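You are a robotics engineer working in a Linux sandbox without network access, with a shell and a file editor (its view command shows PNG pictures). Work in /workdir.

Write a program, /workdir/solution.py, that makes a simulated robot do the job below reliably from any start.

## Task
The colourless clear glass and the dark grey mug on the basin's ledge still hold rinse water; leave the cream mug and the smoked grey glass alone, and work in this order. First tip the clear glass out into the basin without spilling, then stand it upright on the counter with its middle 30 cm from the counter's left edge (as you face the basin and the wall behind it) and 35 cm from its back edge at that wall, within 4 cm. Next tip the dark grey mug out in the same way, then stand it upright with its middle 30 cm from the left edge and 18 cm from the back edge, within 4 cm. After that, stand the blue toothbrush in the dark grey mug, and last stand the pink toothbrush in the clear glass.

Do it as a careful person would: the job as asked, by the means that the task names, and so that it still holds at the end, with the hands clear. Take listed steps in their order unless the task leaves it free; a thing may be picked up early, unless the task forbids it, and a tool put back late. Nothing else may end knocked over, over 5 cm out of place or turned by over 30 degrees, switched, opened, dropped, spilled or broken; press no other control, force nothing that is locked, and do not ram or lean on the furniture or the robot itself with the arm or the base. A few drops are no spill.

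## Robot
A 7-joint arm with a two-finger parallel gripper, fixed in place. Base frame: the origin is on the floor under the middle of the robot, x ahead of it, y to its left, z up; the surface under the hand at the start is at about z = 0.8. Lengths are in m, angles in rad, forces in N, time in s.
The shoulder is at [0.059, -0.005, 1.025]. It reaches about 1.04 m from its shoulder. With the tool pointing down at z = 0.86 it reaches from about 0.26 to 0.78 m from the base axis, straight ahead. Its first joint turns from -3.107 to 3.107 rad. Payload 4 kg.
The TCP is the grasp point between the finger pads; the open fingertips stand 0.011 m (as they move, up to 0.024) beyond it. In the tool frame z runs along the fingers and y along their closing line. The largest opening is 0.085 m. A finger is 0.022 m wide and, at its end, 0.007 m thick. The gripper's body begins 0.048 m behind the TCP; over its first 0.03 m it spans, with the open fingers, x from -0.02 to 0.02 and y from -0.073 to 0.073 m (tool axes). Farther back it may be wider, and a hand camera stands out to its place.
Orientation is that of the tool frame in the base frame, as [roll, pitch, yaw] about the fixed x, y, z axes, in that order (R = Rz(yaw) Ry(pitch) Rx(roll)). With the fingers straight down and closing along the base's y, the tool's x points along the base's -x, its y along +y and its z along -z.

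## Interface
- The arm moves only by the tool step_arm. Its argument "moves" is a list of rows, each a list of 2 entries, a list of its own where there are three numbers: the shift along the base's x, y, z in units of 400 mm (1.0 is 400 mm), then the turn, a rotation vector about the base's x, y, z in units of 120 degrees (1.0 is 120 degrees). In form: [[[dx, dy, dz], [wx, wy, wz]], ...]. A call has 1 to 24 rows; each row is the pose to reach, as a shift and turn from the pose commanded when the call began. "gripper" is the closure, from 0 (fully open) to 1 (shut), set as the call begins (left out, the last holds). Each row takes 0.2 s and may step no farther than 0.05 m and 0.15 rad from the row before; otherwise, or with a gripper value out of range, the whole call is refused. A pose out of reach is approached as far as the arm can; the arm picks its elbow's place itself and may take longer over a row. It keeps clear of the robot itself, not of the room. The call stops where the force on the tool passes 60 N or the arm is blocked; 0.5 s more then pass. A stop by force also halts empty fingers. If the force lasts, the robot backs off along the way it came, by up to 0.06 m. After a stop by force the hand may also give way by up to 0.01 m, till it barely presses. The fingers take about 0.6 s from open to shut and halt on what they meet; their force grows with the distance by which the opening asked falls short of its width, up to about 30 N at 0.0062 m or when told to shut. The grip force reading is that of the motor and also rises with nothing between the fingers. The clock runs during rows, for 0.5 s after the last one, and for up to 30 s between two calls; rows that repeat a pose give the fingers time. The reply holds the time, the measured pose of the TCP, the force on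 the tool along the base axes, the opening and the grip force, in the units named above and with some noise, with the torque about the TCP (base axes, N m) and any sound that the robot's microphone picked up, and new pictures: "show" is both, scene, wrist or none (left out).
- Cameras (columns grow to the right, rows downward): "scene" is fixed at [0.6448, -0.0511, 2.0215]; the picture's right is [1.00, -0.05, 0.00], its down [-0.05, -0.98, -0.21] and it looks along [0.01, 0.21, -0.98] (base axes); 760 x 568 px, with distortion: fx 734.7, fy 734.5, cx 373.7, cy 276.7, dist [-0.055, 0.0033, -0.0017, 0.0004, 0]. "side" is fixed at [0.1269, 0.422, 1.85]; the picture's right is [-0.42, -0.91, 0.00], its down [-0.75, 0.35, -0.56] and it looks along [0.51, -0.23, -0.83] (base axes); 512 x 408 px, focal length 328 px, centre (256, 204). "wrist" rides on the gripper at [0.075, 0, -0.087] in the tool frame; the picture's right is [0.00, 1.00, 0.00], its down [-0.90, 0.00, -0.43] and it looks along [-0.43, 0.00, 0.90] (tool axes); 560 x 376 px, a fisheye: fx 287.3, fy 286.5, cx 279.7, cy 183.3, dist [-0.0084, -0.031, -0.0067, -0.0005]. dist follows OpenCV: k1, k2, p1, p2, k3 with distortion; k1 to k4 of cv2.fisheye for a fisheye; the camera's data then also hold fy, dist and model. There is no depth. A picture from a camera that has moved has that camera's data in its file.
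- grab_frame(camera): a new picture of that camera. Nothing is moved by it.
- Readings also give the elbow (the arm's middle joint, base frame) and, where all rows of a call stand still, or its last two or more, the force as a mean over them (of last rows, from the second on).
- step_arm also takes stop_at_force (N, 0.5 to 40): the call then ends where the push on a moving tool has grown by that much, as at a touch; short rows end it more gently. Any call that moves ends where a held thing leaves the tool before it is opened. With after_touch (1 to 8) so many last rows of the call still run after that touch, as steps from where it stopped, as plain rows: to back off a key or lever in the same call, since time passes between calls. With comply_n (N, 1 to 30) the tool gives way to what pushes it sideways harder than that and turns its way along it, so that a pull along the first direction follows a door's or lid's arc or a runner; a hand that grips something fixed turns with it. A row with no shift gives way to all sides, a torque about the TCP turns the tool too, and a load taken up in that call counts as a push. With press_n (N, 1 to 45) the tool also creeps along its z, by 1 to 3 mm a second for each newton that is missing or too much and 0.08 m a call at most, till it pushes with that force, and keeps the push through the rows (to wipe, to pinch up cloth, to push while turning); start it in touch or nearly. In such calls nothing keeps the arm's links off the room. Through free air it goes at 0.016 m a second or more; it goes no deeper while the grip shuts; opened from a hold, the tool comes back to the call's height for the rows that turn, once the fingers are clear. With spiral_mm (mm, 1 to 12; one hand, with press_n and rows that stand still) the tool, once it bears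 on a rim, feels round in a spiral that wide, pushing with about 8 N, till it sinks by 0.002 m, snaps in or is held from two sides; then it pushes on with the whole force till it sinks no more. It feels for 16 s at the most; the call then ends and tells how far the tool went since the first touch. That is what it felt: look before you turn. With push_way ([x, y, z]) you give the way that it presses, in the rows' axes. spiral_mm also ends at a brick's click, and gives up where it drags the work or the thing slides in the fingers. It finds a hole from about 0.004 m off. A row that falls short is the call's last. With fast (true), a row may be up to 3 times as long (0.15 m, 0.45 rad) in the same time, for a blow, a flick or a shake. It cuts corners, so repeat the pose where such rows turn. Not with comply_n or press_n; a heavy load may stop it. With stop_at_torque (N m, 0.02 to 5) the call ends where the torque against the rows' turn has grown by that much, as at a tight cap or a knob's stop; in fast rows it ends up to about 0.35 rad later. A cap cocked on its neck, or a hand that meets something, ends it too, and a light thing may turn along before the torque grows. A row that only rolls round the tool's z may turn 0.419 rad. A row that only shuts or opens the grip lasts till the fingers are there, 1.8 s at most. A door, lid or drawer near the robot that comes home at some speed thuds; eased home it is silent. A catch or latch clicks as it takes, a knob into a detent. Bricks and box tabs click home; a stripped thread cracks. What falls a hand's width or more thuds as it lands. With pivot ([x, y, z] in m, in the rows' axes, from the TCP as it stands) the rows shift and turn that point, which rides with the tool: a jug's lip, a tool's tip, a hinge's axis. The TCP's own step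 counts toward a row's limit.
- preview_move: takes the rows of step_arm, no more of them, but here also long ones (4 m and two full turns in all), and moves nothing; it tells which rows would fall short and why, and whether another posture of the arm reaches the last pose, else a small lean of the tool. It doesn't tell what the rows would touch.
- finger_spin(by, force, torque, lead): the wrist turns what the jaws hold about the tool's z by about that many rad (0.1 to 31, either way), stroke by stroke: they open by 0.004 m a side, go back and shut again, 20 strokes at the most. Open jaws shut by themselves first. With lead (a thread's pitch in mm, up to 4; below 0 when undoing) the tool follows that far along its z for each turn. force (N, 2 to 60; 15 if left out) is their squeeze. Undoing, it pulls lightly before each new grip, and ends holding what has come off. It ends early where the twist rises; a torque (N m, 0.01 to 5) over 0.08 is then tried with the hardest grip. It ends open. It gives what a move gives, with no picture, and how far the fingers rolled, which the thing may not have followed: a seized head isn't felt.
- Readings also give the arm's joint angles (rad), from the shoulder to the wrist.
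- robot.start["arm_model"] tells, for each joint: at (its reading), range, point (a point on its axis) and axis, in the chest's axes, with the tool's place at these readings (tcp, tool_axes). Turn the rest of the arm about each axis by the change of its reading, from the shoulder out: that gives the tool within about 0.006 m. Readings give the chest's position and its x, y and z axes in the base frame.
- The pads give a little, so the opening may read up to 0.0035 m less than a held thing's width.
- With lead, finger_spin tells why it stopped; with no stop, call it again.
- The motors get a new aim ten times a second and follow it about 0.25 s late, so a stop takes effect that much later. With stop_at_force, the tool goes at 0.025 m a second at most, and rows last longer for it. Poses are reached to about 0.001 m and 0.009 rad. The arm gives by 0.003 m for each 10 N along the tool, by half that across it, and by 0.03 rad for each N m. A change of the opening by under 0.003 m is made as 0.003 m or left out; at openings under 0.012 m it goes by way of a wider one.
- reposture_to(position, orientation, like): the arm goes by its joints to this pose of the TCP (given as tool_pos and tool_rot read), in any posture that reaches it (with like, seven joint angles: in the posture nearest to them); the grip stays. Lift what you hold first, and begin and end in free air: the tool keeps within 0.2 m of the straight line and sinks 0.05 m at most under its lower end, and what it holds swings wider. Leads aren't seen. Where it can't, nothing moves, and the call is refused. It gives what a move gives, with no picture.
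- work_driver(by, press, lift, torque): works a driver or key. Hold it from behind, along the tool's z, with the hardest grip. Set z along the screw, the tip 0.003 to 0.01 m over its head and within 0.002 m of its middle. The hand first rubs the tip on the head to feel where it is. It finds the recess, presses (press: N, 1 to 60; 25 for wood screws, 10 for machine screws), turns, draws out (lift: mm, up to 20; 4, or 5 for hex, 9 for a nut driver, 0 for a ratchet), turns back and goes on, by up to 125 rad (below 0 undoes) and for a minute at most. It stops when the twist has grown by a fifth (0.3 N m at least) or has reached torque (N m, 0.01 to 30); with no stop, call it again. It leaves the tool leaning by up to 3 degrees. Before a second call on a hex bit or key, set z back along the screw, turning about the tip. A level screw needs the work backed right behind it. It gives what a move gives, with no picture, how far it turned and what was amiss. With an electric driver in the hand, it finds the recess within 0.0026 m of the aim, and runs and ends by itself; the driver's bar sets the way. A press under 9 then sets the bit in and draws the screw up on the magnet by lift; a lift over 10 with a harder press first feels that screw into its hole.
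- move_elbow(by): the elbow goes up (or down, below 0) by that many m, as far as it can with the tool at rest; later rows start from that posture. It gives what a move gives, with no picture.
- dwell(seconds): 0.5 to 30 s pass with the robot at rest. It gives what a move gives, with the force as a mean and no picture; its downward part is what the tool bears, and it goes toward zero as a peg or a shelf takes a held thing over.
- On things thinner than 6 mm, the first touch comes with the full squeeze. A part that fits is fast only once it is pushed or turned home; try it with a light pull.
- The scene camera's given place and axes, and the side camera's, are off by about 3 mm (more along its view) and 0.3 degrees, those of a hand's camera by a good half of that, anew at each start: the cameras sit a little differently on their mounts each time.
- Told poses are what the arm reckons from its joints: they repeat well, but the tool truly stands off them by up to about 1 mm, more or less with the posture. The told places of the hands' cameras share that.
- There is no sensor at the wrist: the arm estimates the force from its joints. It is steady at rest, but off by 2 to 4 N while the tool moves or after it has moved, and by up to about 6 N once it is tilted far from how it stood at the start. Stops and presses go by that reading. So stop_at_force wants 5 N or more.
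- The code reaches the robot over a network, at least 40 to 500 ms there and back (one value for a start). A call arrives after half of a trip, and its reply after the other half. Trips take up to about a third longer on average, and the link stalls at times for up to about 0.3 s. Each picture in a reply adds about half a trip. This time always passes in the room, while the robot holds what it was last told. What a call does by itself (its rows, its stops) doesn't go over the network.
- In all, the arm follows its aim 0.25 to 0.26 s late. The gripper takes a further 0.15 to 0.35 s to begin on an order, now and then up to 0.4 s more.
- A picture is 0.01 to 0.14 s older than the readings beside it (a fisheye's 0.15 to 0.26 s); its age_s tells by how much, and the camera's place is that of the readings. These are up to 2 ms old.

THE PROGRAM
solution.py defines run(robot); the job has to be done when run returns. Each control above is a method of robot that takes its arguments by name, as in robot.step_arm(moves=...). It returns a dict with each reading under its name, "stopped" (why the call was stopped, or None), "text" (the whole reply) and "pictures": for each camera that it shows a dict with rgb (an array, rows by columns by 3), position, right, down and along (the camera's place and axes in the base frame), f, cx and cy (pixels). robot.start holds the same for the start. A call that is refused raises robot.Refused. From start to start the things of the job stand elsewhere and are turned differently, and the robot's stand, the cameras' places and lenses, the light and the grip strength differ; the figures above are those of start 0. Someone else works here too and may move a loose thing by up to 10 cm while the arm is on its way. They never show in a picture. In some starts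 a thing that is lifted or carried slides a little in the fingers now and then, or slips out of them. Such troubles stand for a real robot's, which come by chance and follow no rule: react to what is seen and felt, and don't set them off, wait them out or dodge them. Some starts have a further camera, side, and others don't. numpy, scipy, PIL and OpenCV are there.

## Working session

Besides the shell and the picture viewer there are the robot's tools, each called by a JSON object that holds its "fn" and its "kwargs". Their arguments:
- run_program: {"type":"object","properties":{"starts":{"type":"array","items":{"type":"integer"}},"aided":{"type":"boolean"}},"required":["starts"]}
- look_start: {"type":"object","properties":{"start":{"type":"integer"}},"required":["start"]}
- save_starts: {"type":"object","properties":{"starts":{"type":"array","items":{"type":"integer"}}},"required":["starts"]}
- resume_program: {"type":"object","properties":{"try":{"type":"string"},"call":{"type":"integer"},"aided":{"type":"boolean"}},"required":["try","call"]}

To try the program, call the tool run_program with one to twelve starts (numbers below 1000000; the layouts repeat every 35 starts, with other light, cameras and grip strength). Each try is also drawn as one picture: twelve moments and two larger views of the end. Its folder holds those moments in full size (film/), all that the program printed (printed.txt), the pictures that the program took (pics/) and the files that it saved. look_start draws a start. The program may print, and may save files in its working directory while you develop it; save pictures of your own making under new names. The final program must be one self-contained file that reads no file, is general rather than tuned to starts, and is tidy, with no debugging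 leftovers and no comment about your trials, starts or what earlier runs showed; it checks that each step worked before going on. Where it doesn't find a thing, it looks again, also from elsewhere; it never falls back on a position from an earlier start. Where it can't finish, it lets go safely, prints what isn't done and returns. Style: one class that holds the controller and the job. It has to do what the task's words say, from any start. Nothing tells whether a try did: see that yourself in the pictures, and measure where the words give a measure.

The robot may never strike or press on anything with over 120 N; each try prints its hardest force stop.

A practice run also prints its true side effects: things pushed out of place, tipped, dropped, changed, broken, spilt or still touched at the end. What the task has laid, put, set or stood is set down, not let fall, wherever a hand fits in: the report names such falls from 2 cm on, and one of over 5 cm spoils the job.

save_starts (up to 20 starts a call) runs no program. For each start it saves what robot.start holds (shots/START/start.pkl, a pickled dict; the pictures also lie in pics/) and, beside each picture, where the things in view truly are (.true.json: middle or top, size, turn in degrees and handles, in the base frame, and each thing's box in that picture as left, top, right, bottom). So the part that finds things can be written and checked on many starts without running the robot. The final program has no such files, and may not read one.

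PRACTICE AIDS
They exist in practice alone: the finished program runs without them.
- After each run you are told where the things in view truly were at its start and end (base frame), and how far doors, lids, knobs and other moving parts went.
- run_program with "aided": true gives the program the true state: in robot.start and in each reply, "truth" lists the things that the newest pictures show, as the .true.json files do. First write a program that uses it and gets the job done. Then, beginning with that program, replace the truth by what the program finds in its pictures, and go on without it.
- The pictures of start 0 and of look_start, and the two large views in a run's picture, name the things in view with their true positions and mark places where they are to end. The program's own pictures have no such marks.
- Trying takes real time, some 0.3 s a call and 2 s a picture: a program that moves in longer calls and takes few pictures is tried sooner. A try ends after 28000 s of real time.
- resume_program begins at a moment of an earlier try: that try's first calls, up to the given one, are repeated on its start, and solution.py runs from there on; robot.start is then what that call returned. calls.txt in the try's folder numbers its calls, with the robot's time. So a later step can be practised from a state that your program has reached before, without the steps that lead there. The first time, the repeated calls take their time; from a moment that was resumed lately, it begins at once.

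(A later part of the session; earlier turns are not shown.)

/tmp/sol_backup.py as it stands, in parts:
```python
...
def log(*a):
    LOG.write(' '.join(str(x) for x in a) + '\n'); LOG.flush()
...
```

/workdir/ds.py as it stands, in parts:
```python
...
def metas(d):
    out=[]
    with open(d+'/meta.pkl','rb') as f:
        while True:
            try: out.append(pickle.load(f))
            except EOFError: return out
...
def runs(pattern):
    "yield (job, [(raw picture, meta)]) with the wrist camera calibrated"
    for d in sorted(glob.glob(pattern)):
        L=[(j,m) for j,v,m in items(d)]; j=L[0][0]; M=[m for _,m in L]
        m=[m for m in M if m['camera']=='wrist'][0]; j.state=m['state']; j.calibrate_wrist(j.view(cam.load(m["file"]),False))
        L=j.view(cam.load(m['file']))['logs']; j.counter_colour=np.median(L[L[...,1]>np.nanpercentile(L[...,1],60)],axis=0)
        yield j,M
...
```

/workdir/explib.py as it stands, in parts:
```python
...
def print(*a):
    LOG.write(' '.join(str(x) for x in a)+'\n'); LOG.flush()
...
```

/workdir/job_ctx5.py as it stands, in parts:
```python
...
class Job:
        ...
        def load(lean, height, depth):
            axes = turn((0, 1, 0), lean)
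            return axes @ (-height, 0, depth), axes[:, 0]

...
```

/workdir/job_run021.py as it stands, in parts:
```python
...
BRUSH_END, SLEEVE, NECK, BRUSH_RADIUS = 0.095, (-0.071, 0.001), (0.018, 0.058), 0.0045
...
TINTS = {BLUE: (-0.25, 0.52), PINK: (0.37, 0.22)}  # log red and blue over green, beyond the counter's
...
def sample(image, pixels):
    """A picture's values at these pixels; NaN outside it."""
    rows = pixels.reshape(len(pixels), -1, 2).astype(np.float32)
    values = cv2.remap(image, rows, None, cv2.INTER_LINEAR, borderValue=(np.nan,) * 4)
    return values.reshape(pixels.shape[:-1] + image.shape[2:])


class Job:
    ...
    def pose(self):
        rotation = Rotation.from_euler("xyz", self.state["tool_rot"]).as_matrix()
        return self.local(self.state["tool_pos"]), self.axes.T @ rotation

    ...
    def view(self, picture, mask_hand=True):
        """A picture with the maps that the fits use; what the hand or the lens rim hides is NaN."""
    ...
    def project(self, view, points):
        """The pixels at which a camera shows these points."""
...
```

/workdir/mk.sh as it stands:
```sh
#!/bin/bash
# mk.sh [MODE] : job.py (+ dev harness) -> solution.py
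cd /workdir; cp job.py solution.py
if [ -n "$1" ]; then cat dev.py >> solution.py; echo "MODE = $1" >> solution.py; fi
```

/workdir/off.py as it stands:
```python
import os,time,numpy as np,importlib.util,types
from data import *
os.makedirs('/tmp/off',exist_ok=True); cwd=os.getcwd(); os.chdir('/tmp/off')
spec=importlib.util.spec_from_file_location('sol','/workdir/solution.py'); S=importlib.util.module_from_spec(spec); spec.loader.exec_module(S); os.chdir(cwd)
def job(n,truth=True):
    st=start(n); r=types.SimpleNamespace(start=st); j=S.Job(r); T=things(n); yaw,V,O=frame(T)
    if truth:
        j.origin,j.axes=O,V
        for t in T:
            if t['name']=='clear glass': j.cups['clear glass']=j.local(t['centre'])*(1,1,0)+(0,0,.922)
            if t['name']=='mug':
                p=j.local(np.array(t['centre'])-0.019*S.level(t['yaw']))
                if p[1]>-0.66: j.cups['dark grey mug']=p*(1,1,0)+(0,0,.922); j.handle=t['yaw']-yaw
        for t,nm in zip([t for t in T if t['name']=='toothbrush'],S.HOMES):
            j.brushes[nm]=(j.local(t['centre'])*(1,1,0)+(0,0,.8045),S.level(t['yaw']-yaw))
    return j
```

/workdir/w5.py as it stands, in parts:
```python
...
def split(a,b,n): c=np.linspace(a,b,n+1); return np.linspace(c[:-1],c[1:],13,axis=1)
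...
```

```bash
cd /workdir && ./mk.sh Real && cat > w46.py <<'E'
from ds import *
import sys
for pat in sys.argv[1:]:
  for j,M in runs(pat):
    row=[]
    for m in M:
        if m['held'] not in S.HOMES or m['camera']!='wrist': continue
        j.state=m['state']; j.held=m['held']; j.load=m['load']; p=cam.load(m['file'])
        v=j.view(p,False); pos,R=j.pose(); mid,dr=m['load']
        grip=-mid@dr
        along=np.array([grip+np.linspace(.014,.02,7),S.SLEEVE[1]-np.linspace(.012,.02,7)])
        L=S.sample(v['logs'],j.project(v,pos+(mid+along[...,None]*dr)@R.T))
        neck,sl=np.median(L,axis=1); r,g,b=sl-neck; t=np.array(S.TINTS[m['held']])
        r2,g2,b2=sl-j.counter_colour
        tb=[b_ for b_ in m['brush'] if np.linalg.norm(b_[0]-pos)<.12]
        slide='?' if not tb else '%.0f'%(1000*((min(tb,key=lambda b_:np.linalg.norm(b_[0]-pos))[0]-pos)@R-mid)@dr)
        row.append('%s%s %.2f/%.2f s%s'%(m['held'][0],m['tag'][-3:],np.dot((r-g,b-g),t)/(t@t),np.dot((r2-g2,b2-g2),t)/(t@t),slide))
    print(M[0]['tag'][:-4],' | '.join(row))
E
python w46.py 'runs/016_*' 'runs/018_*' 'runs/019_*' 'runs/020_*'
```

```text
016_start0 b187 1.08/1.08 s1 | b190 0.82/0.93 s1 | b194 0.97/1.13 s1 | p228 0.87/0.96 s-0 | p231 0.75/0.89 s0 | p236 0.75/0.89 s0
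016_start10 b201 1.13/1.46 s1 | b204 0.65/0.96 s1 | b209 0.88/1.21 s1 | p241 0.87/1.04 s-1 | p244 0.78/0.93 s-2 | p248 0.71/0.87 s-1
016_start21 b167 0.31/0.22 s-58 | b171 0.09/0.24 s-61 | b175 0.24/0.16 s-35 | b308 1.16/1.16 s-2 | b311 0.85/1.01 s-1 | b315 0.95/1.09 s-2 | p346 0.91/0.97 s-1 | p415 0.93/0.99 s-1 | p418 0.78/0.89 s-1 | p422 0.77/0.89 s-0
016_start4 
018_start11 b171 0.95/1.06 s-1 | b173 0.95/1.06 s-1 | b176 0.64/0.95 s-1 | b179 0.59/0.92 s-2 | b183 0.79/1.08 s-2 | p218 0.93/1.00 s-1 | p220 0.91/1.00 s-1 | p223 0.79/0.90 s-1 | p225 0.80/0.93 s-1 | p230 0.75/0.87 s-2
018_start19 b162 1.16/1.14 s1 | b164 1.16/1.13 s1 | b167 0.79/0.93 s1 | b169 0.79/0.94 s1 | b174 0.98/1.14 s1 | p208 0.93/0.97 s0 | p210 0.92/0.97 s0 | p213 0.79/0.89 s-0 | p215 0.81/0.90 s-0 | p219 0.80/0.89 s0
018_start20 b171 1.10/1.12 s-1 | b173 1.10/1.11 s-1 | b176 0.78/0.93 s-1 | b179 0.76/0.92 s-1 | b183 0.96/1.15 s-1 | p217 0.89/0.93 s0 | p219 0.93/0.97 s1 | p222 0.81/0.90 s0 | p224 0.82/0.91 s0 | p228 0.75/0.85 s0
018_start21 b187 1.14/1.15 s-2 | b189 1.13/1.13 s-2 | b192 0.75/0.91 s-1 | b195 0.75/0.90 s-1 | b199 0.87/1.06 s-1 | p233 0.93/0.99 s-1 | p235 0.95/1.02 s-1 | p239 0.81/0.91 s-0 | p241 0.76/0.87 s-0 | p245 0.79/0.91 s-1
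018_start22 b181 1.17/1.17 s0 | b183 1.17/1.17 s-0 | b187 0.78/0.94 s1 | b189 0.77/0.93 s-0 | b193 0.91/1.12 s-0 | p226 0.92/1.00 s2 | p228 0.92/1.00 s2 | p231 0.80/0.94 s1 | p233 0.80/0.94 s1 | p238 0.75/0.88 s1
018_start23 b168 1.02/1.10 s-0 | b170 1.00/1.07 s-0 | b174 0.78/1.03 s0 | b176 0.80/1.06 s0 | b180 0.87/1.13 s-0 | p217 0.93/1.00 s-0 | p219 0.93/1.02 s-0 | p222 0.83/0.95 s0 | p224 0.77/0.90 s0 | p229 0.82/0.93 s-0
018_start24 b164 1.17/1.13 s2 | b166 1.17/1.13 s2 | b169 0.81/0.96 s3 | b171 0.81/0.96 s3 | b176 0.92/1.13 s2 | p210 0.94/0.99 s0 | p212 0.93/0.97 s1 | p215 0.80/0.91 s1 | p217 0.78/0.90 s1 | p222 0.76/0.87 s1
018_start26 b200 0.99/1.04 s-2 | b202 1.03/1.09 s-2 | b206 0.72/0.89 s-4 | b208 0.66/0.82 s-4 | b212 0.92/1.11 s-3 | p245 0.93/0.98 s-1 | p247 0.83/0.89 s-1 | p251 0.79/0.90 s-1 | p253 0.85/0.95 s-1 | p257 0.79/0.88 s-1
018_start27 b161 1.03/1.08 s-1 | b163 1.01/1.07 s-1 | b166 0.77/1.02 s-1 | b168 0.76/1.02 s-1 | b173 0.86/1.12 s-1 | p225 0.89/0.95 s1 | p227 0.88/0.92 s1 | p230 0.75/0.85 s1 | p232 0.82/0.93 s1 | p237 0.80/0.89 s1
018_start29 b160 1.10/1.13 s1 | b162 1.07/1.10 s1 | b165 0.76/0.94 s1 | b167 0.75/0.94 s1 | b172 0.96/1.13 s1 | p206 0.95/0.99 s-1 | p208 0.91/0.97 s-1 | p211 0.82/0.91 s-1 | p213 0.80/0.89 s-1 | p217 0.76/0.85 s-0
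018_start32 b231 1.09/1.06 s-1 | b233 1.11/1.08 s-1 | b236 0.71/0.94 s-2 | b238 0.74/0.96 s-2 | b243 0.83/1.08 s-1 | p295 0.92/0.97 s0 | p297 0.91/0.96 s0 | p300 0.83/0.94 s-0 | p302 0.77/0.87 s-0 | p306 0.80/0.87 s-0
018_start34 b167 1.29/1.22 s-2 | b169 1.30/1.24 s-2 | b172 0.82/0.94 s-1 | b175 0.82/0.93 s-1 | b179 0.97/1.16 s-2 | p212 0.92/0.98 s1 | p214 0.92/0.99 s1 | p218 0.78/0.90 s0 | p220 0.82/0.94 s1 | p224 0.79/0.90 s1
019_start45 b177 1.17/1.39 s-0 | b179 1.17/1.40 s-1 | b182 0.55/0.90 s-1 | b184 0.56/0.91 s-1 | b189 0.86/1.20 s-1 | p220 0.93/1.08 s-0 | p222 0.92/1.08 s-0 | p225 0.76/0.92 s0 | p228 0.77/0.93 s0 | p232 0.76/0.91 s0
019_start48 b162 0.98/1.07 s-1 | b164 0.98/1.07 s-1 | b167 0.85/1.08 s-1 | b169 0.86/1.09 s-1 | b174 0.98/1.23 s-1 | p207 0.91/1.00 s0 | p209 0.93/1.02 s0 | p212 0.79/0.90 s-1 | p214 0.80/0.90 s-1 | p219 0.75/0.87 s-1
019_start50 b212 0.47/0.51 s2 | b257 1.25/1.33 s1 | b259 1.26/1.34 s1 | b262 0.65/0.88 s0 | b264 0.65/0.89 s0 | b269 0.77/1.04 s0 | p300 0.96/1.05 s-1 | p302 0.95/1.04 s-1 | p415 0.99/1.07 s-0 | p417 1.00/1.08 s-0 | p528 0.98/1.06 s-0 | p530 0.97/1.05 s-1
019_start51 b198 1.39/1.32 s0 | b200 1.41/1.34 s0 | b203 0.86/0.94 s-0 | b205 0.87/0.96 s-0 | b209 0.96/1.10 s0 | p244 0.94/1.03 s1 | p246 0.95/1.03 s1 | p249 0.78/0.89 s0 | p251 0.81/0.92 s0 | p255 0.78/0.91 s1
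019_start52 b212 0.56/0.56 s-0 | b214 0.60/0.59 s-0 | b217 0.37/0.49 s-1 | b219 0.31/0.49 s-1 | b224 0.72/0.84 s-1 | p253 0.91/0.99 s-2 | p255 0.93/1.00 s-2 | p259 0.78/0.89 s-2 | p261 0.78/0.88 s-2 | p265 0.74/0.85 s-2
019_start53 b182 1.23/1.26 s-1 | b184 1.20/1.24 s-1 | b188 0.75/0.90 s-1 | b190 0.76/0.90 s-0 | b194 0.93/1.11 s-1 | p226 0.88/0.97 s0 | p228 0.90/1.00 s0 | p231 0.80/0.92 s0 | p233 0.80/0.92 s-1 | p238 0.77/0.90 s0
019_start60 b195 1.29/1.25 s-5 | b197 1.26/1.24 s-5 | b200 0.78/0.89 s-5 | b202 0.76/0.88 s-5 | b207 0.92/1.11 s-5 | p263 0.92/1.02 s-1 | p265 0.89/1.00 s-1 | p268 0.78/0.92 s-0 | p270 0.75/0.88 s-0 | p275 0.77/0.89 s-1
019_start66 b174 1.32/1.40 s-2 | b176 1.29/1.36 s-2 | b179 0.64/0.88 s-3 | b181 0.59/0.82 s-3 | b186 0.89/1.16 s-3 | p217 0.99/1.07 s-1 | p219 1.00/1.10 s-1 | p222 0.74/0.88 s-1 | p224 0.73/0.87 s-1 | p229 0.67/0.82 s-2
019_start68 b188 1.18/1.24 s-1 | b190 1.16/1.23 s-1 | b193 0.75/0.93 s-1 | b195 0.73/0.90 s-1 | b200 0.90/1.09 s-2 | p230 0.92/0.99 s-2 | p232 0.95/1.02 s-2 | p235 0.78/0.89 s-3 | p237 0.82/0.91 s-3 | p242 0.82/0.91 s-2
019_start71 b191 1.24/1.27 s0 | b193 1.23/1.25 s-0 | b196 0.84/0.95 s1 | b199 0.86/0.99 s1 | b203 1.02/1.15 s-0 | p233 0.94/1.04 s-1 | p235 0.95/1.03 s-1 | p238 0.80/0.88 s-1 | p241 0.77/0.87 s-1 | p245 0.77/0.88 s-1
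019_start73 b189 0.93/1.03 s1 | b191 0.94/1.04 s1 | b195 0.70/1.00 s0 | b197 0.70/1.00 s0 | b201 0.81/1.10 s-2 | p234 0.89/1.02 s-2 | p236 0.90/1.03 s-2 | p239 0.76/0.90 s-2 | p241 0.76/0.90 s-2 | p245 0.75/0.89 s-1
019_start76 b182 1.36/1.33 s2 | b184 1.39/1.36 s2 | b187 0.85/0.98 s3 | b189 0.84/0.98 s3 | b193 1.03/1.22 s2 | p225 0.91/1.01 s2 | p227 0.91/1.00 s2 | p230 0.77/0.89 s2 | p232 0.80/0.93 s2 | p237 0.77/0.89 s2
020_start106 b191 1.36/1.32 s1 | b193 1.40/1.32 s1 | b196 0.94/0.98 s0 | b198 0.95/0.98 s0 | b203 1.02/1.06 s1 | p251 0.91/0.98 s-0 | p253 0.90/0.98 s-0 | p256 0.79/0.89 s-1 | p258 0.75/0.86 s-1 | p263 0.75/0.86 s0
020_start108 b193 0.91/1.06 s-1 | b195 0.90/1.05 s-1 | b198 0.74/1.02 s-2 | b200 0.76/1.03 s-2 | b205 0.88/1.18 s-2 | p239 0.92/1.03 s-1 | p242 0.92/1.03 s-1 | p245 0.79/0.92 s-1 | p247 0.78/0.92 s-1 | p251 0.76/0.91 s-2
020_start39 b225 1.30/1.30 s2 | b227 1.30/1.29 s2 | b231 0.89/0.99 s3 | b233 0.91/0.99 s2 | b237 1.09/1.24 s2 | p267 0.90/1.00 s1 | p270 0.98/1.06 s1 | p273 0.79/0.91 s1 | p275 0.78/0.90 s1 | p279 0.77/0.89 s0
020_start50 b200 1.26/1.34 s-0 | b202 1.26/1.35 s-0 | b205 0.64/0.87 s0 | b207 0.64/0.87 s0 | b211 0.82/1.07 s0 | p243 0.97/1.05 s0 | p245 0.98/1.06 s-0 | p248 0.74/0.87 s0 | p250 0.74/0.86 s0 | p255 0.69/0.83 s-0
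020_start56 b162 1.31/1.37 s1 | b164 1.29/1.35 s1 | b167 0.79/0.91 s2 | b169 0.80/0.93 s2 | b174 0.92/1.13 s1 | p206 0.89/0.99 s-1 | p208 0.93/1.02 s-1 | p211 0.78/0.91 s-1 | p213 0.79/0.91 s-1 | p218 0.77/0.90 s0
020_start80 b175 1.20/1.42 s-1 | b177 1.21/1.42 s-1 | b180 0.63/0.96 s-0 | b182 0.64/0.96 s-0 | b187 0.90/1.26 s-0 | p218 0.93/1.06 s0 | p220 0.92/1.07 s0 | p223 0.74/0.90 s-0 | p225 0.76/0.91 s0 | p230 0.72/0.87 s0
020_start86 b175 1.17/1.23 s-0 | b177 1.16/1.21 s-0 | b180 0.74/0.88 s-1 | b182 0.73/0.88 s-1 | b187 0.88/1.06 s-1 | p221 0.99/1.09 s-1 | p223 0.97/1.07 s-1 | p226 0.79/0.91 s-1 | p228 0.81/0.92 s-1 | p233 0.75/0.88 s-2
020_start87 b229 1.15/1.20 s-1 | b231 1.16/1.21 s-1 | b234 0.74/0.91 s-0 | b236 0.73/0.91 s-0 | b241 0.99/1.15 s-1 | p272 0.92/1.02 s0 | p274 0.93/1.03 s0 | p277 0.82/0.93 s-0 | p279 0.81/0.93 s-0 | p283 0.77/0.88 s0
```

{"fn": "run_program", "kwargs": {"starts": [931399,191532], "aided": true}}

```text
start 931399: the program ran to its end; ended at 502 s after 305 calls; force stops 0; side effects: none; picture: runs/022_start931399/film.png
truly, at the start (base frame, m): clear glass middle [0.944, 0.208, 0.965], turned -128.0 degrees; basin middle [0.781, 0.0, 0.861], turned -90.0 degrees; left counter top top [0.73, 0.41, 0.8], turned -90.0 degrees; mug middle [0.947, 0.063, 0.966], turned -40.0 degrees; toothbrush middle [0.503, 0.295, 0.808], turned -147.0 degrees; toothbrush middle [0.375, 0.341, 0.808], turned 95.0 degrees
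truly, at the end (base frame, m): clear glass middle [0.633, 0.371, 0.843], turned -120.0 degrees; basin middle [0.781, 0.0, 0.861], turned -90.0 degrees; left counter top top [0.73, 0.41, 0.8], turned -90.0 degrees; mug middle [0.838, 0.365, 0.844], turned -26.0 degrees; toothbrush middle [0.846, 0.385, 0.882], turned 28.0 degrees; toothbrush middle [0.655, 0.387, 0.889], turned 36.0 degrees; hairbrush middle [0.526, 0.613, 0.82], turned -42.0 degrees
truly, parts that move: tap lever turns from 0 (shut) to 24 (open) degrees: -0 at the start, -0 to -0 on the way, -0 at the end; pop-up plug slides from 0 (shut) to 11 (open) mm: -0 at the start, -0 to -0 on the way, -0 at the end; tap heat collar turns from -45 (shut) to 45 (open) degrees: -33 at the start, -33 to -33 on the way, -33 at the end
The job is done.

start 191532: the program ran to its end; ended at 614 s after 368 calls; force stops 0; side effects: none; picture: runs/022_start191532/film.png
truly, at the start (base frame, m): clear glass middle [0.937, 0.113, 0.965], turned -90.0 degrees; basin middle [0.781, -0.05, 0.861], turned -90.0 degrees; left counter top top [0.73, 0.36, 0.8], turned -90.0 degrees; mug middle [0.947, 0.013, 0.966], turned -40.0 degrees; toothbrush middle [0.482, 0.195, 0.808], turned -37.0 degrees; toothbrush middle [0.361, 0.31, 0.808], turned 101.0 degrees
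truly, at the end (base frame, m): clear glass middle [0.641, 0.309, 0.843], turned -29.0 degrees; basin middle [0.781, -0.05, 0.861], turned -90.0 degrees; left counter top top [0.73, 0.36, 0.8], turned -90.0 degrees; mug middle [0.835, 0.324, 0.844], turned -28.0 degrees; toothbrush middle [0.843, 0.343, 0.882], turned 27.0 degrees; toothbrush middle [0.664, 0.322, 0.889], turned 28.0 degrees; hairbrush middle [0.526, 0.563, 0.82], turned -42.0 degrees
truly, parts that move: tap lever turns from 0 (shut) to 24 (open) degrees: -0 at the start, -0 to -0 on the way, -0 at the end; pop-up plug slides from 0 (shut) to 11 (open) mm: -0 at the start, -0 to -0 on the way, -0 at the end; tap heat collar turns from -45 (shut) to 45 (open) degrees: -33 at the start, -33 to -33 on the way, -33 at the end
The job is done.
```

```bash
cd /workdir && for s in 931399 191532; do echo "== $s"; grep -nE "SWING|SLID|REFUSED|TROUBLE|NONE|MOVED|left the tool" runs/022_start$s/log.txt | cut -c1-200; done; cat lg.py | head -20
```

```text
== 931399
74:   SWING True 6 take_cup [-0.177 -0.503  1.045] [50 75 94]
93:   SWING True 6 stand_cup [-0.183 -0.299  1.   ] [32 31 35 89]
122:128 put_brush_in/shift/glide t236 [-0.524 -0.389  0.876] F [0 0 0] w0.0 q [ 0.3  0.7 -0.4  1.6  0.3  1.   2.9] ez1.36 ['stopped in row 6: the held thing left the tool; the commanded pose is now th
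141:   SWING False 21 put_brush_in [-0.577 -0.299  0.88 ] [20 52 52 52 46 38 38 38 38]
149:   SWING True 4 <genexpr> [-0.607 -0.5    0.86 ] [101 114 121 129 104  92  87  54  29]
184:   MOVED? 0.25@115 0.22@68 0.22@67
191:   MOVED? 0.38@113 0.28@115 0.22@52
219:   SLID
256:   MOVED? 0.26@104 0.26@102 0.25@130
263:   MOVED? 0.30@116 0.29@110 0.28@109
== 191532
33:   SWING True 6 take_cup [-0.171 -0.416  1.061] [51 82 95]
72:   SWING True 6 take_cup [-0.168 -0.496  1.045] [ 50  75 100]
91:   SWING True 6 stand_cup [-0.183 -0.286  1.   ] [32 32 38 89]
121:   SWING False 21 put_brush_in [-0.577 -0.29   0.88 ] [10 38 38 38]
123:   SWING False 21 <genexpr> [-0.547 -0.5    0.86 ] [30  3 20]
162:   MOVED? 0.22@126 0.22@115 0.20@104
169:   MOVED? 0.33@108 0.30@92 0.28@129
243:   MOVED? 0.26@103 0.25@72 0.24@123
246:   SLID
247:255 find_brush/look_at t443 [-0.325 -0.294  1.049] F [ 0 -1  1] w0.0 q [ 0.5  0.4  0.   1.7  0.   0.1 -0. ] ez1.41 ['stopped: the held thing left the tool; the commanded pose is now the measured o
248:   SWING False 1 look_at [-0.427 -0.405  0.975] [142 132 122 111  95  79  65  52  40]
315:   MOVED? 0.22@94 0.21@100 0.20@97
322:   MOVED? 0.29@75 0.28@116 0.28@105
# lg.py RUN first last : compact log between call numbers
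import sys,re
a,b=int(sys.argv[2]),int(sys.argv[3]); n=0
for l in open(sys.argv[1]+'/log.txt'):
    m=re.match(r'(\d+) ',l)
    if m: n=int(m.group(1))
    if a<=n<=b and 'arrived' not in l:
        if 'pic wrist' in l: print('pic',n,end=' '); continue
        l=re.sub(r' q \[.*?\] ez\S+','',l.rstrip()); l=re.sub(r'\s+',' ',l); print(l[:150])
```

```bash
cd /workdir && python lg.py runs/022_start931399 118 160; echo ======; python lg.py runs/022_start191532 118 135;  echo ...; python lg.py runs/022_start191532 178 300
```

```text
pic 119  BRUSH blue 2 [-0.497 -0.372 0.804] [-0.84 -0.54 0. ] err [ 0. 3. -4.] dir [-0. -0. -0.1] tilt 0 [0.49, 1.0]
120 take_brush/grip t217 [-0.632 -0.401 1.037] F [0 0 0] w28.9
121 take_brush t227 [-0.525 -0.39 0.976] F [-2 0 -2] w28.9
122 take_brush/glide t229 [-0.524 -0.39 0.885] F [0 0 1] w28.9
pic 124 125 take_brush/glide t231 [-0.524 -0.389 0.855] F [0 0 1] w28.9
126 take_brush/glide t233 [-0.524 -0.39 0.825] F [0 0 0] w28.9
127 take_brush/grip t234 [-0.524 -0.39 0.825] F [-1 0 0] w9.6
128 put_brush_in/shift/glide t236 [-0.524 -0.389 0.876] F [0 0 0] w0.0 ['stopped in row 6: the held thing left the tool; the commanded pose is now the
129 rise/shift/glide t238 [-0.524 -0.39 1.012] F [0 0 0] w0.0
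130 find_brush/look_at t246 [-0.57 -0.48 1.008] F [-1 2 -1] w0.0
pic 132 133 find_brush/look_at/glide t249 [-0.626 -0.396 1.008] F [-1 0 -1] w0.0
pic 135  BRUSH blue 2 [-0.503 -0.372 0.804] [-0.84 -0.55 0. ] err [-1. 2. -4.] dir [-0. -0.01 -0.1 ] tilt 0 [0.0, 0.95]
136 take_brush/grip t252 [-0.626 -0.396 1.008] F [ 0 -1 -1] w28.1
137 take_brush t262 [-0.53 -0.389 0.975] F [0 0 0] w28.1
138 take_brush/glide t264 [-0.53 -0.389 0.885] F [0 0 2] w28.1
pic 140 141 take_brush/glide t266 [-0.53 -0.39 0.854] F [0 0 2] w28.1
142 take_brush/glide t268 [-0.529 -0.389 0.826] F [-1 0 2] w28.1
143 take_brush/grip t270 [-0.529 -0.389 0.826] F [-1 0 2] w9.6
144 put_brush_in/shift/glide t272 [-0.53 -0.389 0.881] F [-1 0 0] w9.6
145 put_brush_in t275 [-0.545 -0.359 0.88 ] F [-1 2 0] w9.6 ['out of reach, approached as far as the arm can: row 12 (row 12: joint 6, 7 at its end (1
 SWING False 21 put_brush_in [-0.577 -0.299 0.88 ] [20 52 52 52 46 38 38 38 38]
149 put_brush_back/shift/glide t281 [-0.547 -0.359 0.929] F [1 1 0] w9.6 ['out of reach, approached as far as the arm can: row 3 (row 3: joint 6, 7 at
153 let_go/let_go/put_brush_back t289 [-0.634 -0.367 0.97 ] F [-1 0 0] w9.6
154 let_go/let_go/put_brush_back t293 [-0.657 -0.435 0.927] F [-2 1 0] w9.6
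155 let_go/let_go/put_brush_back t297 [-0.607 -0.5 0.86 ] F [1 0 0] w9.6
 SWING True 4 <genexpr> [-0.607 -0.5 0.86 ] [101 114 121 129 104 92 87 54 29]
156 lay_brush_down/touch_down/glide t300 [-0.607 -0.5 0.826] F [-1 0 0] w9.6
157 put_brush_back/lay_brush_down/grip t301 [-0.607 -0.5 0.826] F [ 1 0 -1] w28.1
158 rise/shift/glide t303 [-0.607 -0.501 1.012] F [ 0 0 -1] w28.1
159 settle_cup/find_cup/look_at t306 [-0.464 -0.455 0.976] F [-1 1 0] w28.1
160 settle_cup/find_cup/look_at t309 [-0.355 -0.428 1.001] F [ 0 0 -2] w28.1
======
118 take_brush t229 [-0.519 -0.423 0.974] F [-1 -1 0] w28.0
119 take_brush/glide t231 [-0.514 -0.427 0.884] F [-2 -2 -1] w28.0
pic 121 122 take_brush/glide t234 [-0.508 -0.43 0.855] F [-2 -2 0] w28.0
123 take_brush/glide t236 [-0.504 -0.434 0.826] F [-1 -3 0] w28.0
124 take_brush/grip t237 [-0.504 -0.433 0.826] F [-1 -3 0] w10.9
125 put_brush_in/shift/glide t239 [-0.51 -0.429 0.881] F [-3 -2 -1] w10.9
 SWING False 21 put_brush_in [-0.577 -0.29 0.88 ] [10 38 38 38]
126 put_brush_back/shift/glide t241 [-0.509 -0.429 0.979] F [-1 -2 -1] w10.9
 SWING False 21 <genexpr> [-0.547 -0.5 0.86 ] [30 3 20]
127 let_go/let_go/put_brush_back t243 [-0.512 -0.409 1.014] F [ 2 -1 -1] w10.9
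128 let_go/let_go/put_brush_back t245 [-0.519 -0.396 0.974] F [-1 -2 -1] w10.9
129 let_go/let_go/put_brush_back t248 [-0.547 -0.4 0.859] F [-1 -1 1] w10.9
130 lay_brush_down/touch_down/glide t251 [-0.547 -0.4 0.827] F [-2 -2 -1] w10.9
131 put_brush_back/lay_brush_down/grip t252 [-0.547 -0.4 0.827] F [-2 -2 -1] w27.6
132 rise/shift/glide t254 [-0.556 -0.405 1.012] F [-2 -1 -1] w27.6
133 settle_cup/find_cup/look_at t257 [-0.467 -0.394 1.027] F [ 0 -1 0] w27.6
134 settle_cup/find_cup/look_at t259 [-0.392 -0.393 1.018] F [-1 -2 -2] w27.6
135 settle_cup/find_cup/look_at t261 [-0.337 -0.402 0.97 ] F [ 0 -2 0] w27.6
...
178 find_brush/look_at/glide t320 [-0.304 -0.289 1.072] F [-1 -1 -1] w28.0
pic 180  BRUSH blue 2 [-0.153 -0.277 0.879] [0.56 0.27 0.78] err [-0. 1. -3.] dir [ 0.06 0.04 -0.05] tilt 52 [0.12, 1.19]
181 find_brush/look_at t324 [-0.478 -0.339 1.06 ] F [ 0 -1 1] w28.0
182 find_brush/look_at t326 [-0.661 -0.409 1.013] F [ 0 -1 0] w28.0
pic 184 185 find_brush/look_at/glide t329 [-0.732 -0.338 1.012] F [ 0 -1 1] w28.0
pic 187  BRUSH pink 2 [-0.636 -0.31 0.804] [-0.19 0.98 0. ] err [-1. -0. -4.] dir [-0. 0. -0.11] tilt 0 [1.16, 0.5]
188 take_brush/grip t332 [-0.732 -0.338 1.012] F [ 0 -1 1] w28.0
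189 take_brush t336 [-0.641 -0.278 0.975] F [-2 0 0] w28.0
190 take_brush/glide t338 [-0.642 -0.279 0.886] F [-1 0 0] w28.0
pic 192 193 rise/shift/glide t341 [-0.643 -0.279 1.012] F [-2 -1 0] w28.0
194 find_brush/look_at t344 [-0.662 -0.409 1.012] F [-1 0 -1] w28.0
pic 196 197 find_brush/look_at/glide t347 [-0.733 -0.339 1.012] F [ 0 -1 0] w28.0
pic 199  BRUSH pink 2 [-0.582 -0.263 0.804] [-0.66 0.75 0. ] err [-2. -1. -4.] dir [-0.02 -0.01 -0.1 ] tilt 11 [1.18, 0.53]
200 take_brush/grip t350 [-0.733 -0.339 1.012] F [ 0 -2 0] w28.0
201 take_brush t353 [-0.667 -0.283 1.008] F [0 0 0] w28.0
202 take_brush t356 [-0.603 -0.239 0.975] F [-2 -1 0] w28.0
203 take_brush/glide t358 [-0.604 -0.239 0.885] F [-1 -1 1] w28.0
pic 205 206 take_brush/glide t361 [-0.603 -0.239 0.855] F [-1 -2 1] w28.0
207 take_brush/glide t363 [-0.603 -0.24 0.825] F [-3 0 0] w28.0
208 take_brush/grip t365 [-0.602 -0.239 0.83 ] F [-1 -1 6] w0.0
209 take_brush/grip t366 [-0.602 -0.239 0.83 ] F [-1 -1 -1] w28.0
210 rise/shift/glide t369 [-0.603 -0.24 1.009] F [ 0 -1 -1] w28.0
212 find_brush/look_at t375 [-0.623 -0.339 1.008] F [ 0 -1 0] w28.0
pic 214 215 find_brush/look_at/glide t378 [-0.698 -0.272 1.008] F [-1 0 1] w28.0
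pic 217  BRUSH pink 2 [-0.579 -0.261 0.804] [-0.68 0.73 0. ] err [-2. -0. -4.] dir [-0.02 -0.01 -0.11] tilt 11 [1.12, 0.54]
218 take_brush/grip t381 [-0.698 -0.272 1.008] F [-1 0 0] w28.0
219 take_brush t386 [-0.617 -0.221 0.974] F [-2 -2 2] w28.0
220 take_brush/glide t388 [-0.613 -0.226 0.885] F [-1 0 1] w28.0
pic 222 223 take_brush/glide t391 [-0.609 -0.231 0.855] F [-3 -1 0] w28.0
224 take_brush/glide t393 [-0.605 -0.234 0.826] F [-1 -1 0] w28.0
225 take_brush/grip t395 [-0.604 -0.232 0.83 ] F [-1 -1 4] w0.0
226 take_brush/grip t396 [-0.604 -0.232 0.83 ] F [-1 -1 -1] w28.0
227 rise/shift/glide t399 [-0.612 -0.227 1.008] F [-3 0 -1] w28.0
229 find_brush/look_at t405 [-0.625 -0.333 1.008] F [ 0 -2 0] w28.0
pic 231 232 find_brush/look_at/glide t408 [-0.7 -0.266 1.008] F [-1 -1 0] w28.0
pic 234  BRUSH pink 2 [-0.578 -0.26 0.804] [-0.68 0.73 0. ] err [-2. -1. -4.] dir [-0.01 -0. -0.1 ] tilt 11 [1.08, 0.55]
235 take_brush/grip t411 [-0.7 -0.267 1.008] F [-1 -1 0] w28.0
236 take_brush t416 [-0.616 -0.219 0.975] F [-2 -3 0] w28.0
237 take_brush/glide t418 [-0.612 -0.225 0.885] F [-1 -2 0] w28.0
pic 239 240 take_brush/glide t420 [-0.607 -0.23 0.856] F [-1 -3 0] w28.0
241 take_brush/glide t423 [-0.603 -0.233 0.826] F [-3 -1 0] w28.0
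242 take_brush/grip t424 [-0.603 -0.233 0.826] F [-3 -1 0] w7.7
243 put_brush_in/shift/glide t426 [-0.608 -0.228 0.88 ] F [-2 -2 0] w7.7
244 put_brush_in t431 [-0.577 -0.313 0.88 ] F [-2 0 -1] w7.7
245 put_brush_in t434 [-0.49 -0.314 1.059] F [-1 -1 -2] w7.7
pic 247  HELD [-0. 1. -4.] [-0.03 0.01 -0.11]
pic 249  HELD [-0. 1. -4.] [-0.03 0.01 -0.11]
 CUP glass put_brush_in 1 [-0.357 -0.311 0.8 ] err 3 | fits 0.87@3 0.43@16 0.37@108
250 put_brush_in/glide t439 [-0.325 -0.294 1.049] F [-1 -1 -2] w7.7
pic 252  HELD [-44. -7. 121.] [-0.27 -0.02 0.92]
 MOVED? 0.26@103 0.25@72 0.24@123
pic 254  HELD [ -5. 65. 199.] [0.02 0.02 0.14]
 SLID
255 find_brush/look_at t443 [-0.325 -0.294 1.049] F [ 0 -1 1] w0.0 ['stopped: the held thing left the tool; the commanded pose is now the measured one
 SWING False 1 look_at [-0.427 -0.405 0.975] [142 132 122 111 95 79 65 52 40]
256 find_brush/look_at t445 [-0.442 -0.413 1.012] F [-1 -1 -1] w0.0
pic 258 259 find_brush/look_at/glide t448 [-0.488 -0.324 1.012] F [ 0 -1 -1] w0.0
pic 261  BRUSH pink 2 [-0.253 -0.239 0.804] [0.94 0.33 0. ] err [-3. 0. -4.] dir [-0. 0.02 -0.1 ] tilt 11 [1.0, 0.54]
262 take_brush/grip t452 [-0.489 -0.324 1.012] F [ 0 -2 -1] w28.0
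263 take_brush t454 [-0.371 -0.269 1.005] F [-1 -3 0] w28.0
264 take_brush t456 [-0.278 -0.248 0.968] F [-1 -2 0] w28.0
265 take_brush/glide t458 [-0.266 -0.243 0.882] F [-1 -1 1] w28.0
pic 267 268 take_brush/glide t461 [-0.255 -0.239 0.854] F [ 0 -1 0] w28.0
269 take_brush/glide t463 [-0.244 -0.235 0.826] F [-1 -1 1] w28.0
270 take_brush/grip t464 [-0.244 -0.235 0.826] F [-2 -1 1] w11.2
271 move_brush_clear/shift/glide t467 [-0.322 -0.19 0.838] F [ 0 -2 0] w11.2
272 lay_brush_down/touch_down/glide t469 [-0.321 -0.19 0.826] F [ 0 -1 1] w11.2
273 move_brush_clear/lay_brush_down/grip t470 [-0.321 -0.19 0.826] F [ 0 -1 0] w27.6
274 rise/shift/glide t473 [-0.341 -0.197 1.011] F [-1 0 -2] w27.6
275 find_brush/look_at t475 [-0.367 -0.246 0.994] F [ 0 0 -1] w27.6
276 find_brush/look_at t477 [-0.419 -0.317 0.98 ] F [ 0 -2 0] w27.6
pic 278 279 find_brush/look_at/glide t480 [-0.476 -0.234 0.98 ] F [-1 0 -1] w27.6
pic 281  BRUSH pink 2 [-0.33 -0.191 0.804] [0.94 0.34 0. ] err [-1. -1. -4.] dir [ 0.01 -0. -0.11] tilt 0 [1.15, 0.5]
282 take_brush/grip t482 [-0.476 -0.234 0.98 ] F [-1 0 0] w27.6
283 take_brush t485 [-0.326 -0.119 1.135] F [ 0 -2 -1] w27.6
284 take_brush t488 [-0.333 0.003 1.229] F [1 1 0] w27.6
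285 take_brush t490 [-0.392 0.054 1.176] F [ 0 1 -1] w27.6
286 take_brush t493 [-0.389 -0.018 1.044] F [0 2 0] w27.6
287 take_brush t496 [-0.322 -0.189 0.976] F [-2 -2 1] w27.6
288 take_brush/glide t497 [-0.317 -0.186 0.884] F [-1 -2 0] w27.6
pic 290 291 take_brush/glide t500 [-0.311 -0.183 0.856] F [-1 -1 0] w27.6
292 take_brush/glide t502 [-0.304 -0.182 0.826] F [-1 -1 0] w27.6
293 take_brush/grip t504 [-0.304 -0.182 0.826] F [-1 -1 0] w9.5
294 move_brush_clear/shift/glide t506 [-0.395 -0.182 0.838] F [-1 -2 1] w9.5
295 lay_brush_down/touch_down/glide t508 [-0.394 -0.182 0.826] F [-1 -2 2] w9.5
296 move_brush_clear/lay_brush_down/grip t509 [-0.394 -0.182 0.825] F [-1 -2 1] w28.3
297 rise/shift/glide t512 [-0.404 -0.186 1.012] F [-2 -1 -2] w28.3
298 find_brush/look_at t515 [-0.407 -0.067 1.092] F [-1 2 0] w28.3
299 find_brush/look_at t518 [-0.335 -0.103 1.192] F [ 0 2 -1] w28.3
300 find_brush/look_at t520 [-0.325 -0.232 1.128] F [ 1 -1 0] w28.3
```

View /workdir/runs/022_start191532/film.png

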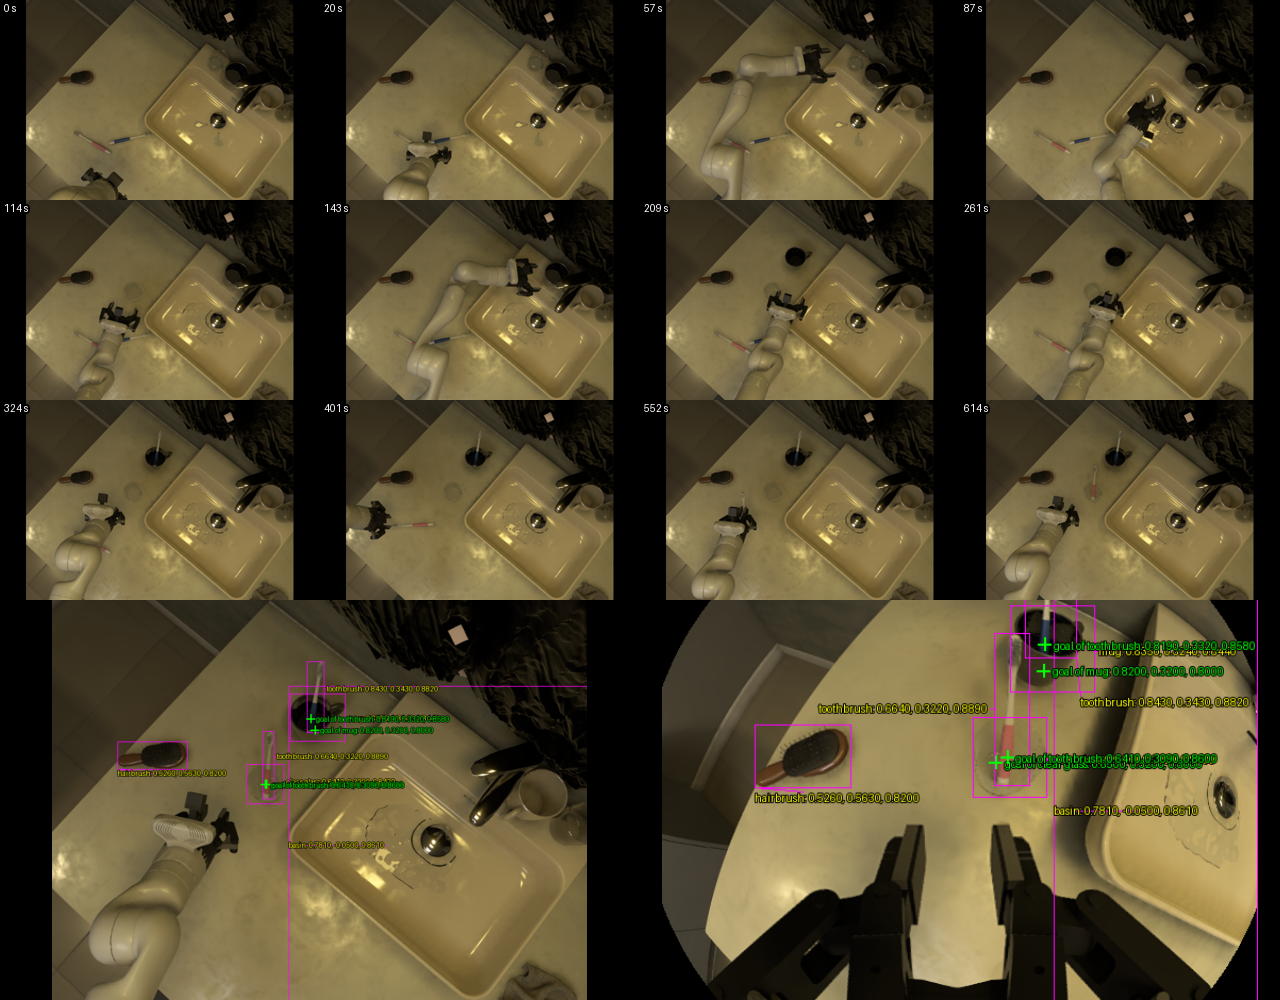

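```bash
cd /workdir && cat > w47.py <<'E'
import glob,re
for d in sorted(glob.glob('runs/01[2-9]_*')+glob.glob('runs/02*')):
    try: L=open(d+'/log.txt').read().split('\n')
    except: continue
    row=[]; tilt='?'; prev=None
    for l in L:
        m=re.search(r'BRUSH (\w)\w+ .*tilt (\d+)',l)
        if m: nm,tilt=m.groups()
        m=re.match(r'\d+ (\S+) t\d+ \[(.*?)\] F \[(.*?)\] w([\d.]+)',l)
        if not m: continue
        who,p,F,w=m.groups(); z=float(p.split()[2]); Fz=int(F.split()[2]); w=float(w)
        if who.endswith('take_brush/grip') and w<22 and prev and z<.9: row.append('%s t%s z%.0f>%.0f F%d>%d w%.1f'%(nm,tilt,prev[0]*1000-800,z*1000-800,prev[1],Fz,w))
        if 'left the tool' in l: row.append('SLIP')
        prev=z,Fz
    if any('t0 ' not in r or ' w0' in r for r in row): print(d[5:],' | '.join(row))
E
python w47.py; grep -c "SWING False" runs/0{18,19,20}_*/log.txt | grep -v ":0"
```

```text
012_start13 b t0 z27>26 F1>1 w10.9 | b t0 z26>30 F1>5 w0.0 | b t0 z26>26 F0>0 w8.1 | p t0 z25>25 F0>0 w9.9
013_start0 b t0 z25>26 F1>1 w9.5 | p t0 z25>25 F2>2 w9.5 | SLIP | p t0 z25>26 F1>0 w14.7 | p t0 z25>25 F2>-1 w9.5
013_start10 b t0 z25>26 F0>0 w9.5 | p t0 z26>26 F0>-1 w0.0 | p t0 z26>26 F1>1 w9.5
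013_start13 b t0 z27>26 F0>1 w11.2 | p t0 z25>25 F0>1 w9.9 | SLIP | p t11 z25>25 F2>2 w9.1
014_start17 b t0 z39>40 F1>1 w0.0 | b t0 z27>26 F4>1 w9.9 | b t0 z25>26 F0>0 w9.6 | p t0 z25>25 F0>0 w9.6
014_start33 b t0 z26>26 F0>0 w0.0 | b t11 z27>27 F1>1 w9.7 | p t0 z25>25 F0>0 w9.7
014_start5 b t0 z25>26 F0>0 w9.7 | p t0 z25>25 F0>0 w9.7 | SLIP | p t11 z26>26 F1>0 w15.2 | p t0 z25>26 F0>0 w9.7 | SLIP | p t0 z25>26 F1>1 w9.7 | SLIP | p t11 z26>26 F0>0 w9.7 | p t0 z26>26 F-1>0 w9.7
014_start6 b t0 z25>25 F1>0 w14.8 | b t0 z25>30 F1>1 w0.0 | SLIP | b t0 z26>26 F1>1 w8.4 | p t0 z25>25 F-1>-1 w9.6
016_start0 b t0 z26>26 F1>1 w9.5 | SLIP | b t0 z25>25 F1>1 w9.5 | p t0 z25>25 F1>1 w9.5
016_start10 b t0 z26>26 F1>1 w9.5 | SLIP | b t0 z26>26 F-1>0 w9.5 | p t0 z25>25 F1>1 w9.5
016_start21 b t0 z25>26 F-1>1 w9.9 | b t33 z75>75 F-1>-1 w10.9 | b t0 z26>28 F0>4 w6.8 | SLIP | b t0 z27>27 F1>1 w8.1 | p t0 z25>25 F-1>-1 w9.6 | p t0 z25>25 F0>0 w9.6
018_start21 b t0 z26>26 F0>0 w0.0 | b t11 z25>25 F-1>-1 w9.6 | p t0 z26>25 F0>-1 w9.6
018_start26 b t0 z25>25 F1>0 w9.6 | SLIP | b t0 z27>27 F0>0 w9.6 | SLIP | b t174 z25>26 F0>-1 w9.1 | p t0 z25>26 F0>0 w9.6
018_start27 b t0 z26>26 F2>2 w9.5 | p t0 z26>26 F2>2 w0.0 | p t0 z26>26 F1>1 w10.0
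018_start32 b t0 z26>26 F0>0 w9.6 | p t0 z25>25 F0>-1 w9.6 | SLIP | p t11 z25>25 F1>1 w9.6
019_start50 b t0 z26>26 F4>4 w0.0 | b t0 z27>27 F2>2 w12.0 | b t0 z26>26 F3>3 w9.6 | p t0 z26>26 F2>2 w9.6 | p t0 z26>26 F3>3 w9.6 | p t11 z25>25 F2>2 w9.6
019_start51 b t0 z25>26 F0>0 w9.6 | SLIP | b t11 z25>25 F1>1 w9.6 | p t0 z25>24 F0>-1 w9.6
019_start53 b t0 z26>26 F0>-1 w13.6 | b t11 z25>25 F1>-1 w9.7 | p t0 z25>25 F-1>-1 w9.7
019_start60 b t0 z26>27 F1>1 w14.4 | b t0 z25>25 F2>1 w9.6 | p t0 z25>25 F2>2 w9.6 | SLIP | p t0 z25>25 F1>2 w9.6
019_start71 b t0 z26>26 F1>1 w8.3 | SLIP | b t0 z27>27 F1>1 w7.9 | p t0 z26>26 F0>1 w9.7
020_start106 b t0 z27>31 F2>6 w0.0 | b t11 z26>27 F2>1 w8.4 | p t0 z25>26 F1>1 w9.6 | SLIP | p t0 z25>25 F2>2 w9.6
020_start39 b t0 z25>26 F2>2 w9.6 | SLIP | b t84 z26>25 F0>0 w7.1 | p t0 z25>25 F0>0 w9.6
020_start87 b t0 z26>27 F0>0 w9.5 | b t0 z26>26 F0>0 w0.0 | b t0 z25>25 F0>0 w9.5 | p t0 z25>25 F1>1 w9.5
022_start191532 b t0 z26>26 F0>0 w10.9 | b t0 z25>26 F0>-1 w9.5 | p t11 z25>30 F0>6 w0.0 | p t11 z26>30 F0>4 w0.0 | p t11 z26>26 F0>0 w7.7 | SLIP | p t11 z26>26 F1>1 w11.2 | p t0 z26>26 F0>0 w9.5 | p t0 z26>25 F1>1 w10.9
022_start931399 b t0 z25>25 F0>0 w9.6 | SLIP | b t0 z26>26 F2>2 w9.6 | b t0 z25>25 F-1>-1 w9.6 | p t0 z26>26 F0>0 w9.1 | p t0 z26>26 F0>1 w9.6
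runs/020_start106/log.txt:2
runs/020_start108/log.txt:1
runs/020_start39/log.txt:1
runs/020_start50/log.txt:1
runs/020_start56/log.txt:1
runs/020_start86/log.txt:1
runs/020_start87/log.txt:2
```

```bash
cd /workdir && cat pv.py; python - <<'E'
from ds import *
M=metas('runs/022_start191532'); F=[f for f in sorted(glob.glob('runs/022_start191532/pics/*.png')) if '/000' not in f]
ims=[]
for m,f in zip(M,F):
    if m['n'] in (192,205,222,239,247,252):
        im=cv2.imread(f)[60:376,180:380]; im=cv2.resize(im,None,fx=2,fy=2,interpolation=cv2.INTER_CUBIC); im=(255*(im/255.)**.7).astype(np.uint8); cv2.putText(im,str(m['n']),(4,22),0,.8,(0,0,255),2); ims.append(im[:,60:340])
        print(m['n'],[t for t in m['truth'] if t['name']=='toothbrush'][-1:])
cv2.imwrite('v/a.png',np.hstack(ims))
E
```

```text
# pv.py RUN n1 n2 ... : wrist pictures by log number -> v/a.png
import sys
from ds import *
d=sys.argv[1]; ns=[int(a) for a in sys.argv[2:]]
files=[f for f in sorted(glob.glob(d+'/pics/*.png')) if not f.split('/')[-1].startswith('000')]
M=metas(d); ims=[]
for n in ns:
    f=[f for m,f in zip(M,files) if m['n']==n][0]; im=cv2.imread(f); im=(255*(im/255.)**.7).astype(np.uint8); im=cv2.resize(im,(560,376)); cv2.putText(im,str(n),(5,25),0,.8,(0,255,255),2); ims.append(im)
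c=2 if len(ims) in (2,4) else 3
while len(ims)%c: ims.append(ims[0]*0)
cv2.imwrite('v/a.png',np.vstack([np.hstack(ims[i:i+c]) for i in range(0,len(ims),c)]))
192 [{'name': 'toothbrush', 'centre': [0.416, 0.358, 0.808], 'size': [0.19, 0.015, 0.017], 'yaw': 132.0, 'tilt': 11, 'foot_top_z': [0.799, 0.818], 'handles': [[0.441, 0.329, 0.804]]}]
205 [{'name': 'toothbrush', 'centre': [0.416, 0.358, 0.808], 'size': [0.19, 0.015, 0.017], 'yaw': 132.0, 'tilt': 11, 'foot_top_z': [0.799, 0.818], 'handles': [[0.441, 0.329, 0.804]]}]
222 [{'name': 'toothbrush', 'centre': [0.418, 0.359, 0.808], 'size': [0.19, 0.015, 0.017], 'yaw': 133.0, 'tilt': 11, 'foot_top_z': [0.799, 0.818], 'handles': [[0.443, 0.331, 0.804]]}]
239 [{'name': 'toothbrush', 'centre': [0.419, 0.36, 0.808], 'size': [0.19, 0.015, 0.017], 'yaw': 133.0, 'tilt': 11, 'foot_top_z': [0.799, 0.818], 'handles': [[0.445, 0.332, 0.804]]}]
247 [{'name': 'toothbrush', 'centre': [0.496, 0.298, 1.02], 'size': [0.19, 0.015, 0.017], 'yaw': 35.0, 'tilt': 46, 'foot_top_z': [0.946, 1.094], 'handles': [[0.476, 0.285, 0.99]]}]
252 [{'name': 'toothbrush', 'centre': [0.733, 0.367, 0.898], 'size': [0.19, 0.015, 0.017], 'yaw': 25.0, 'tilt': 29, 'foot_top_z': [0.882, 0.915], 'handles': [[0.7, 0.349, 0.893]]}]
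```

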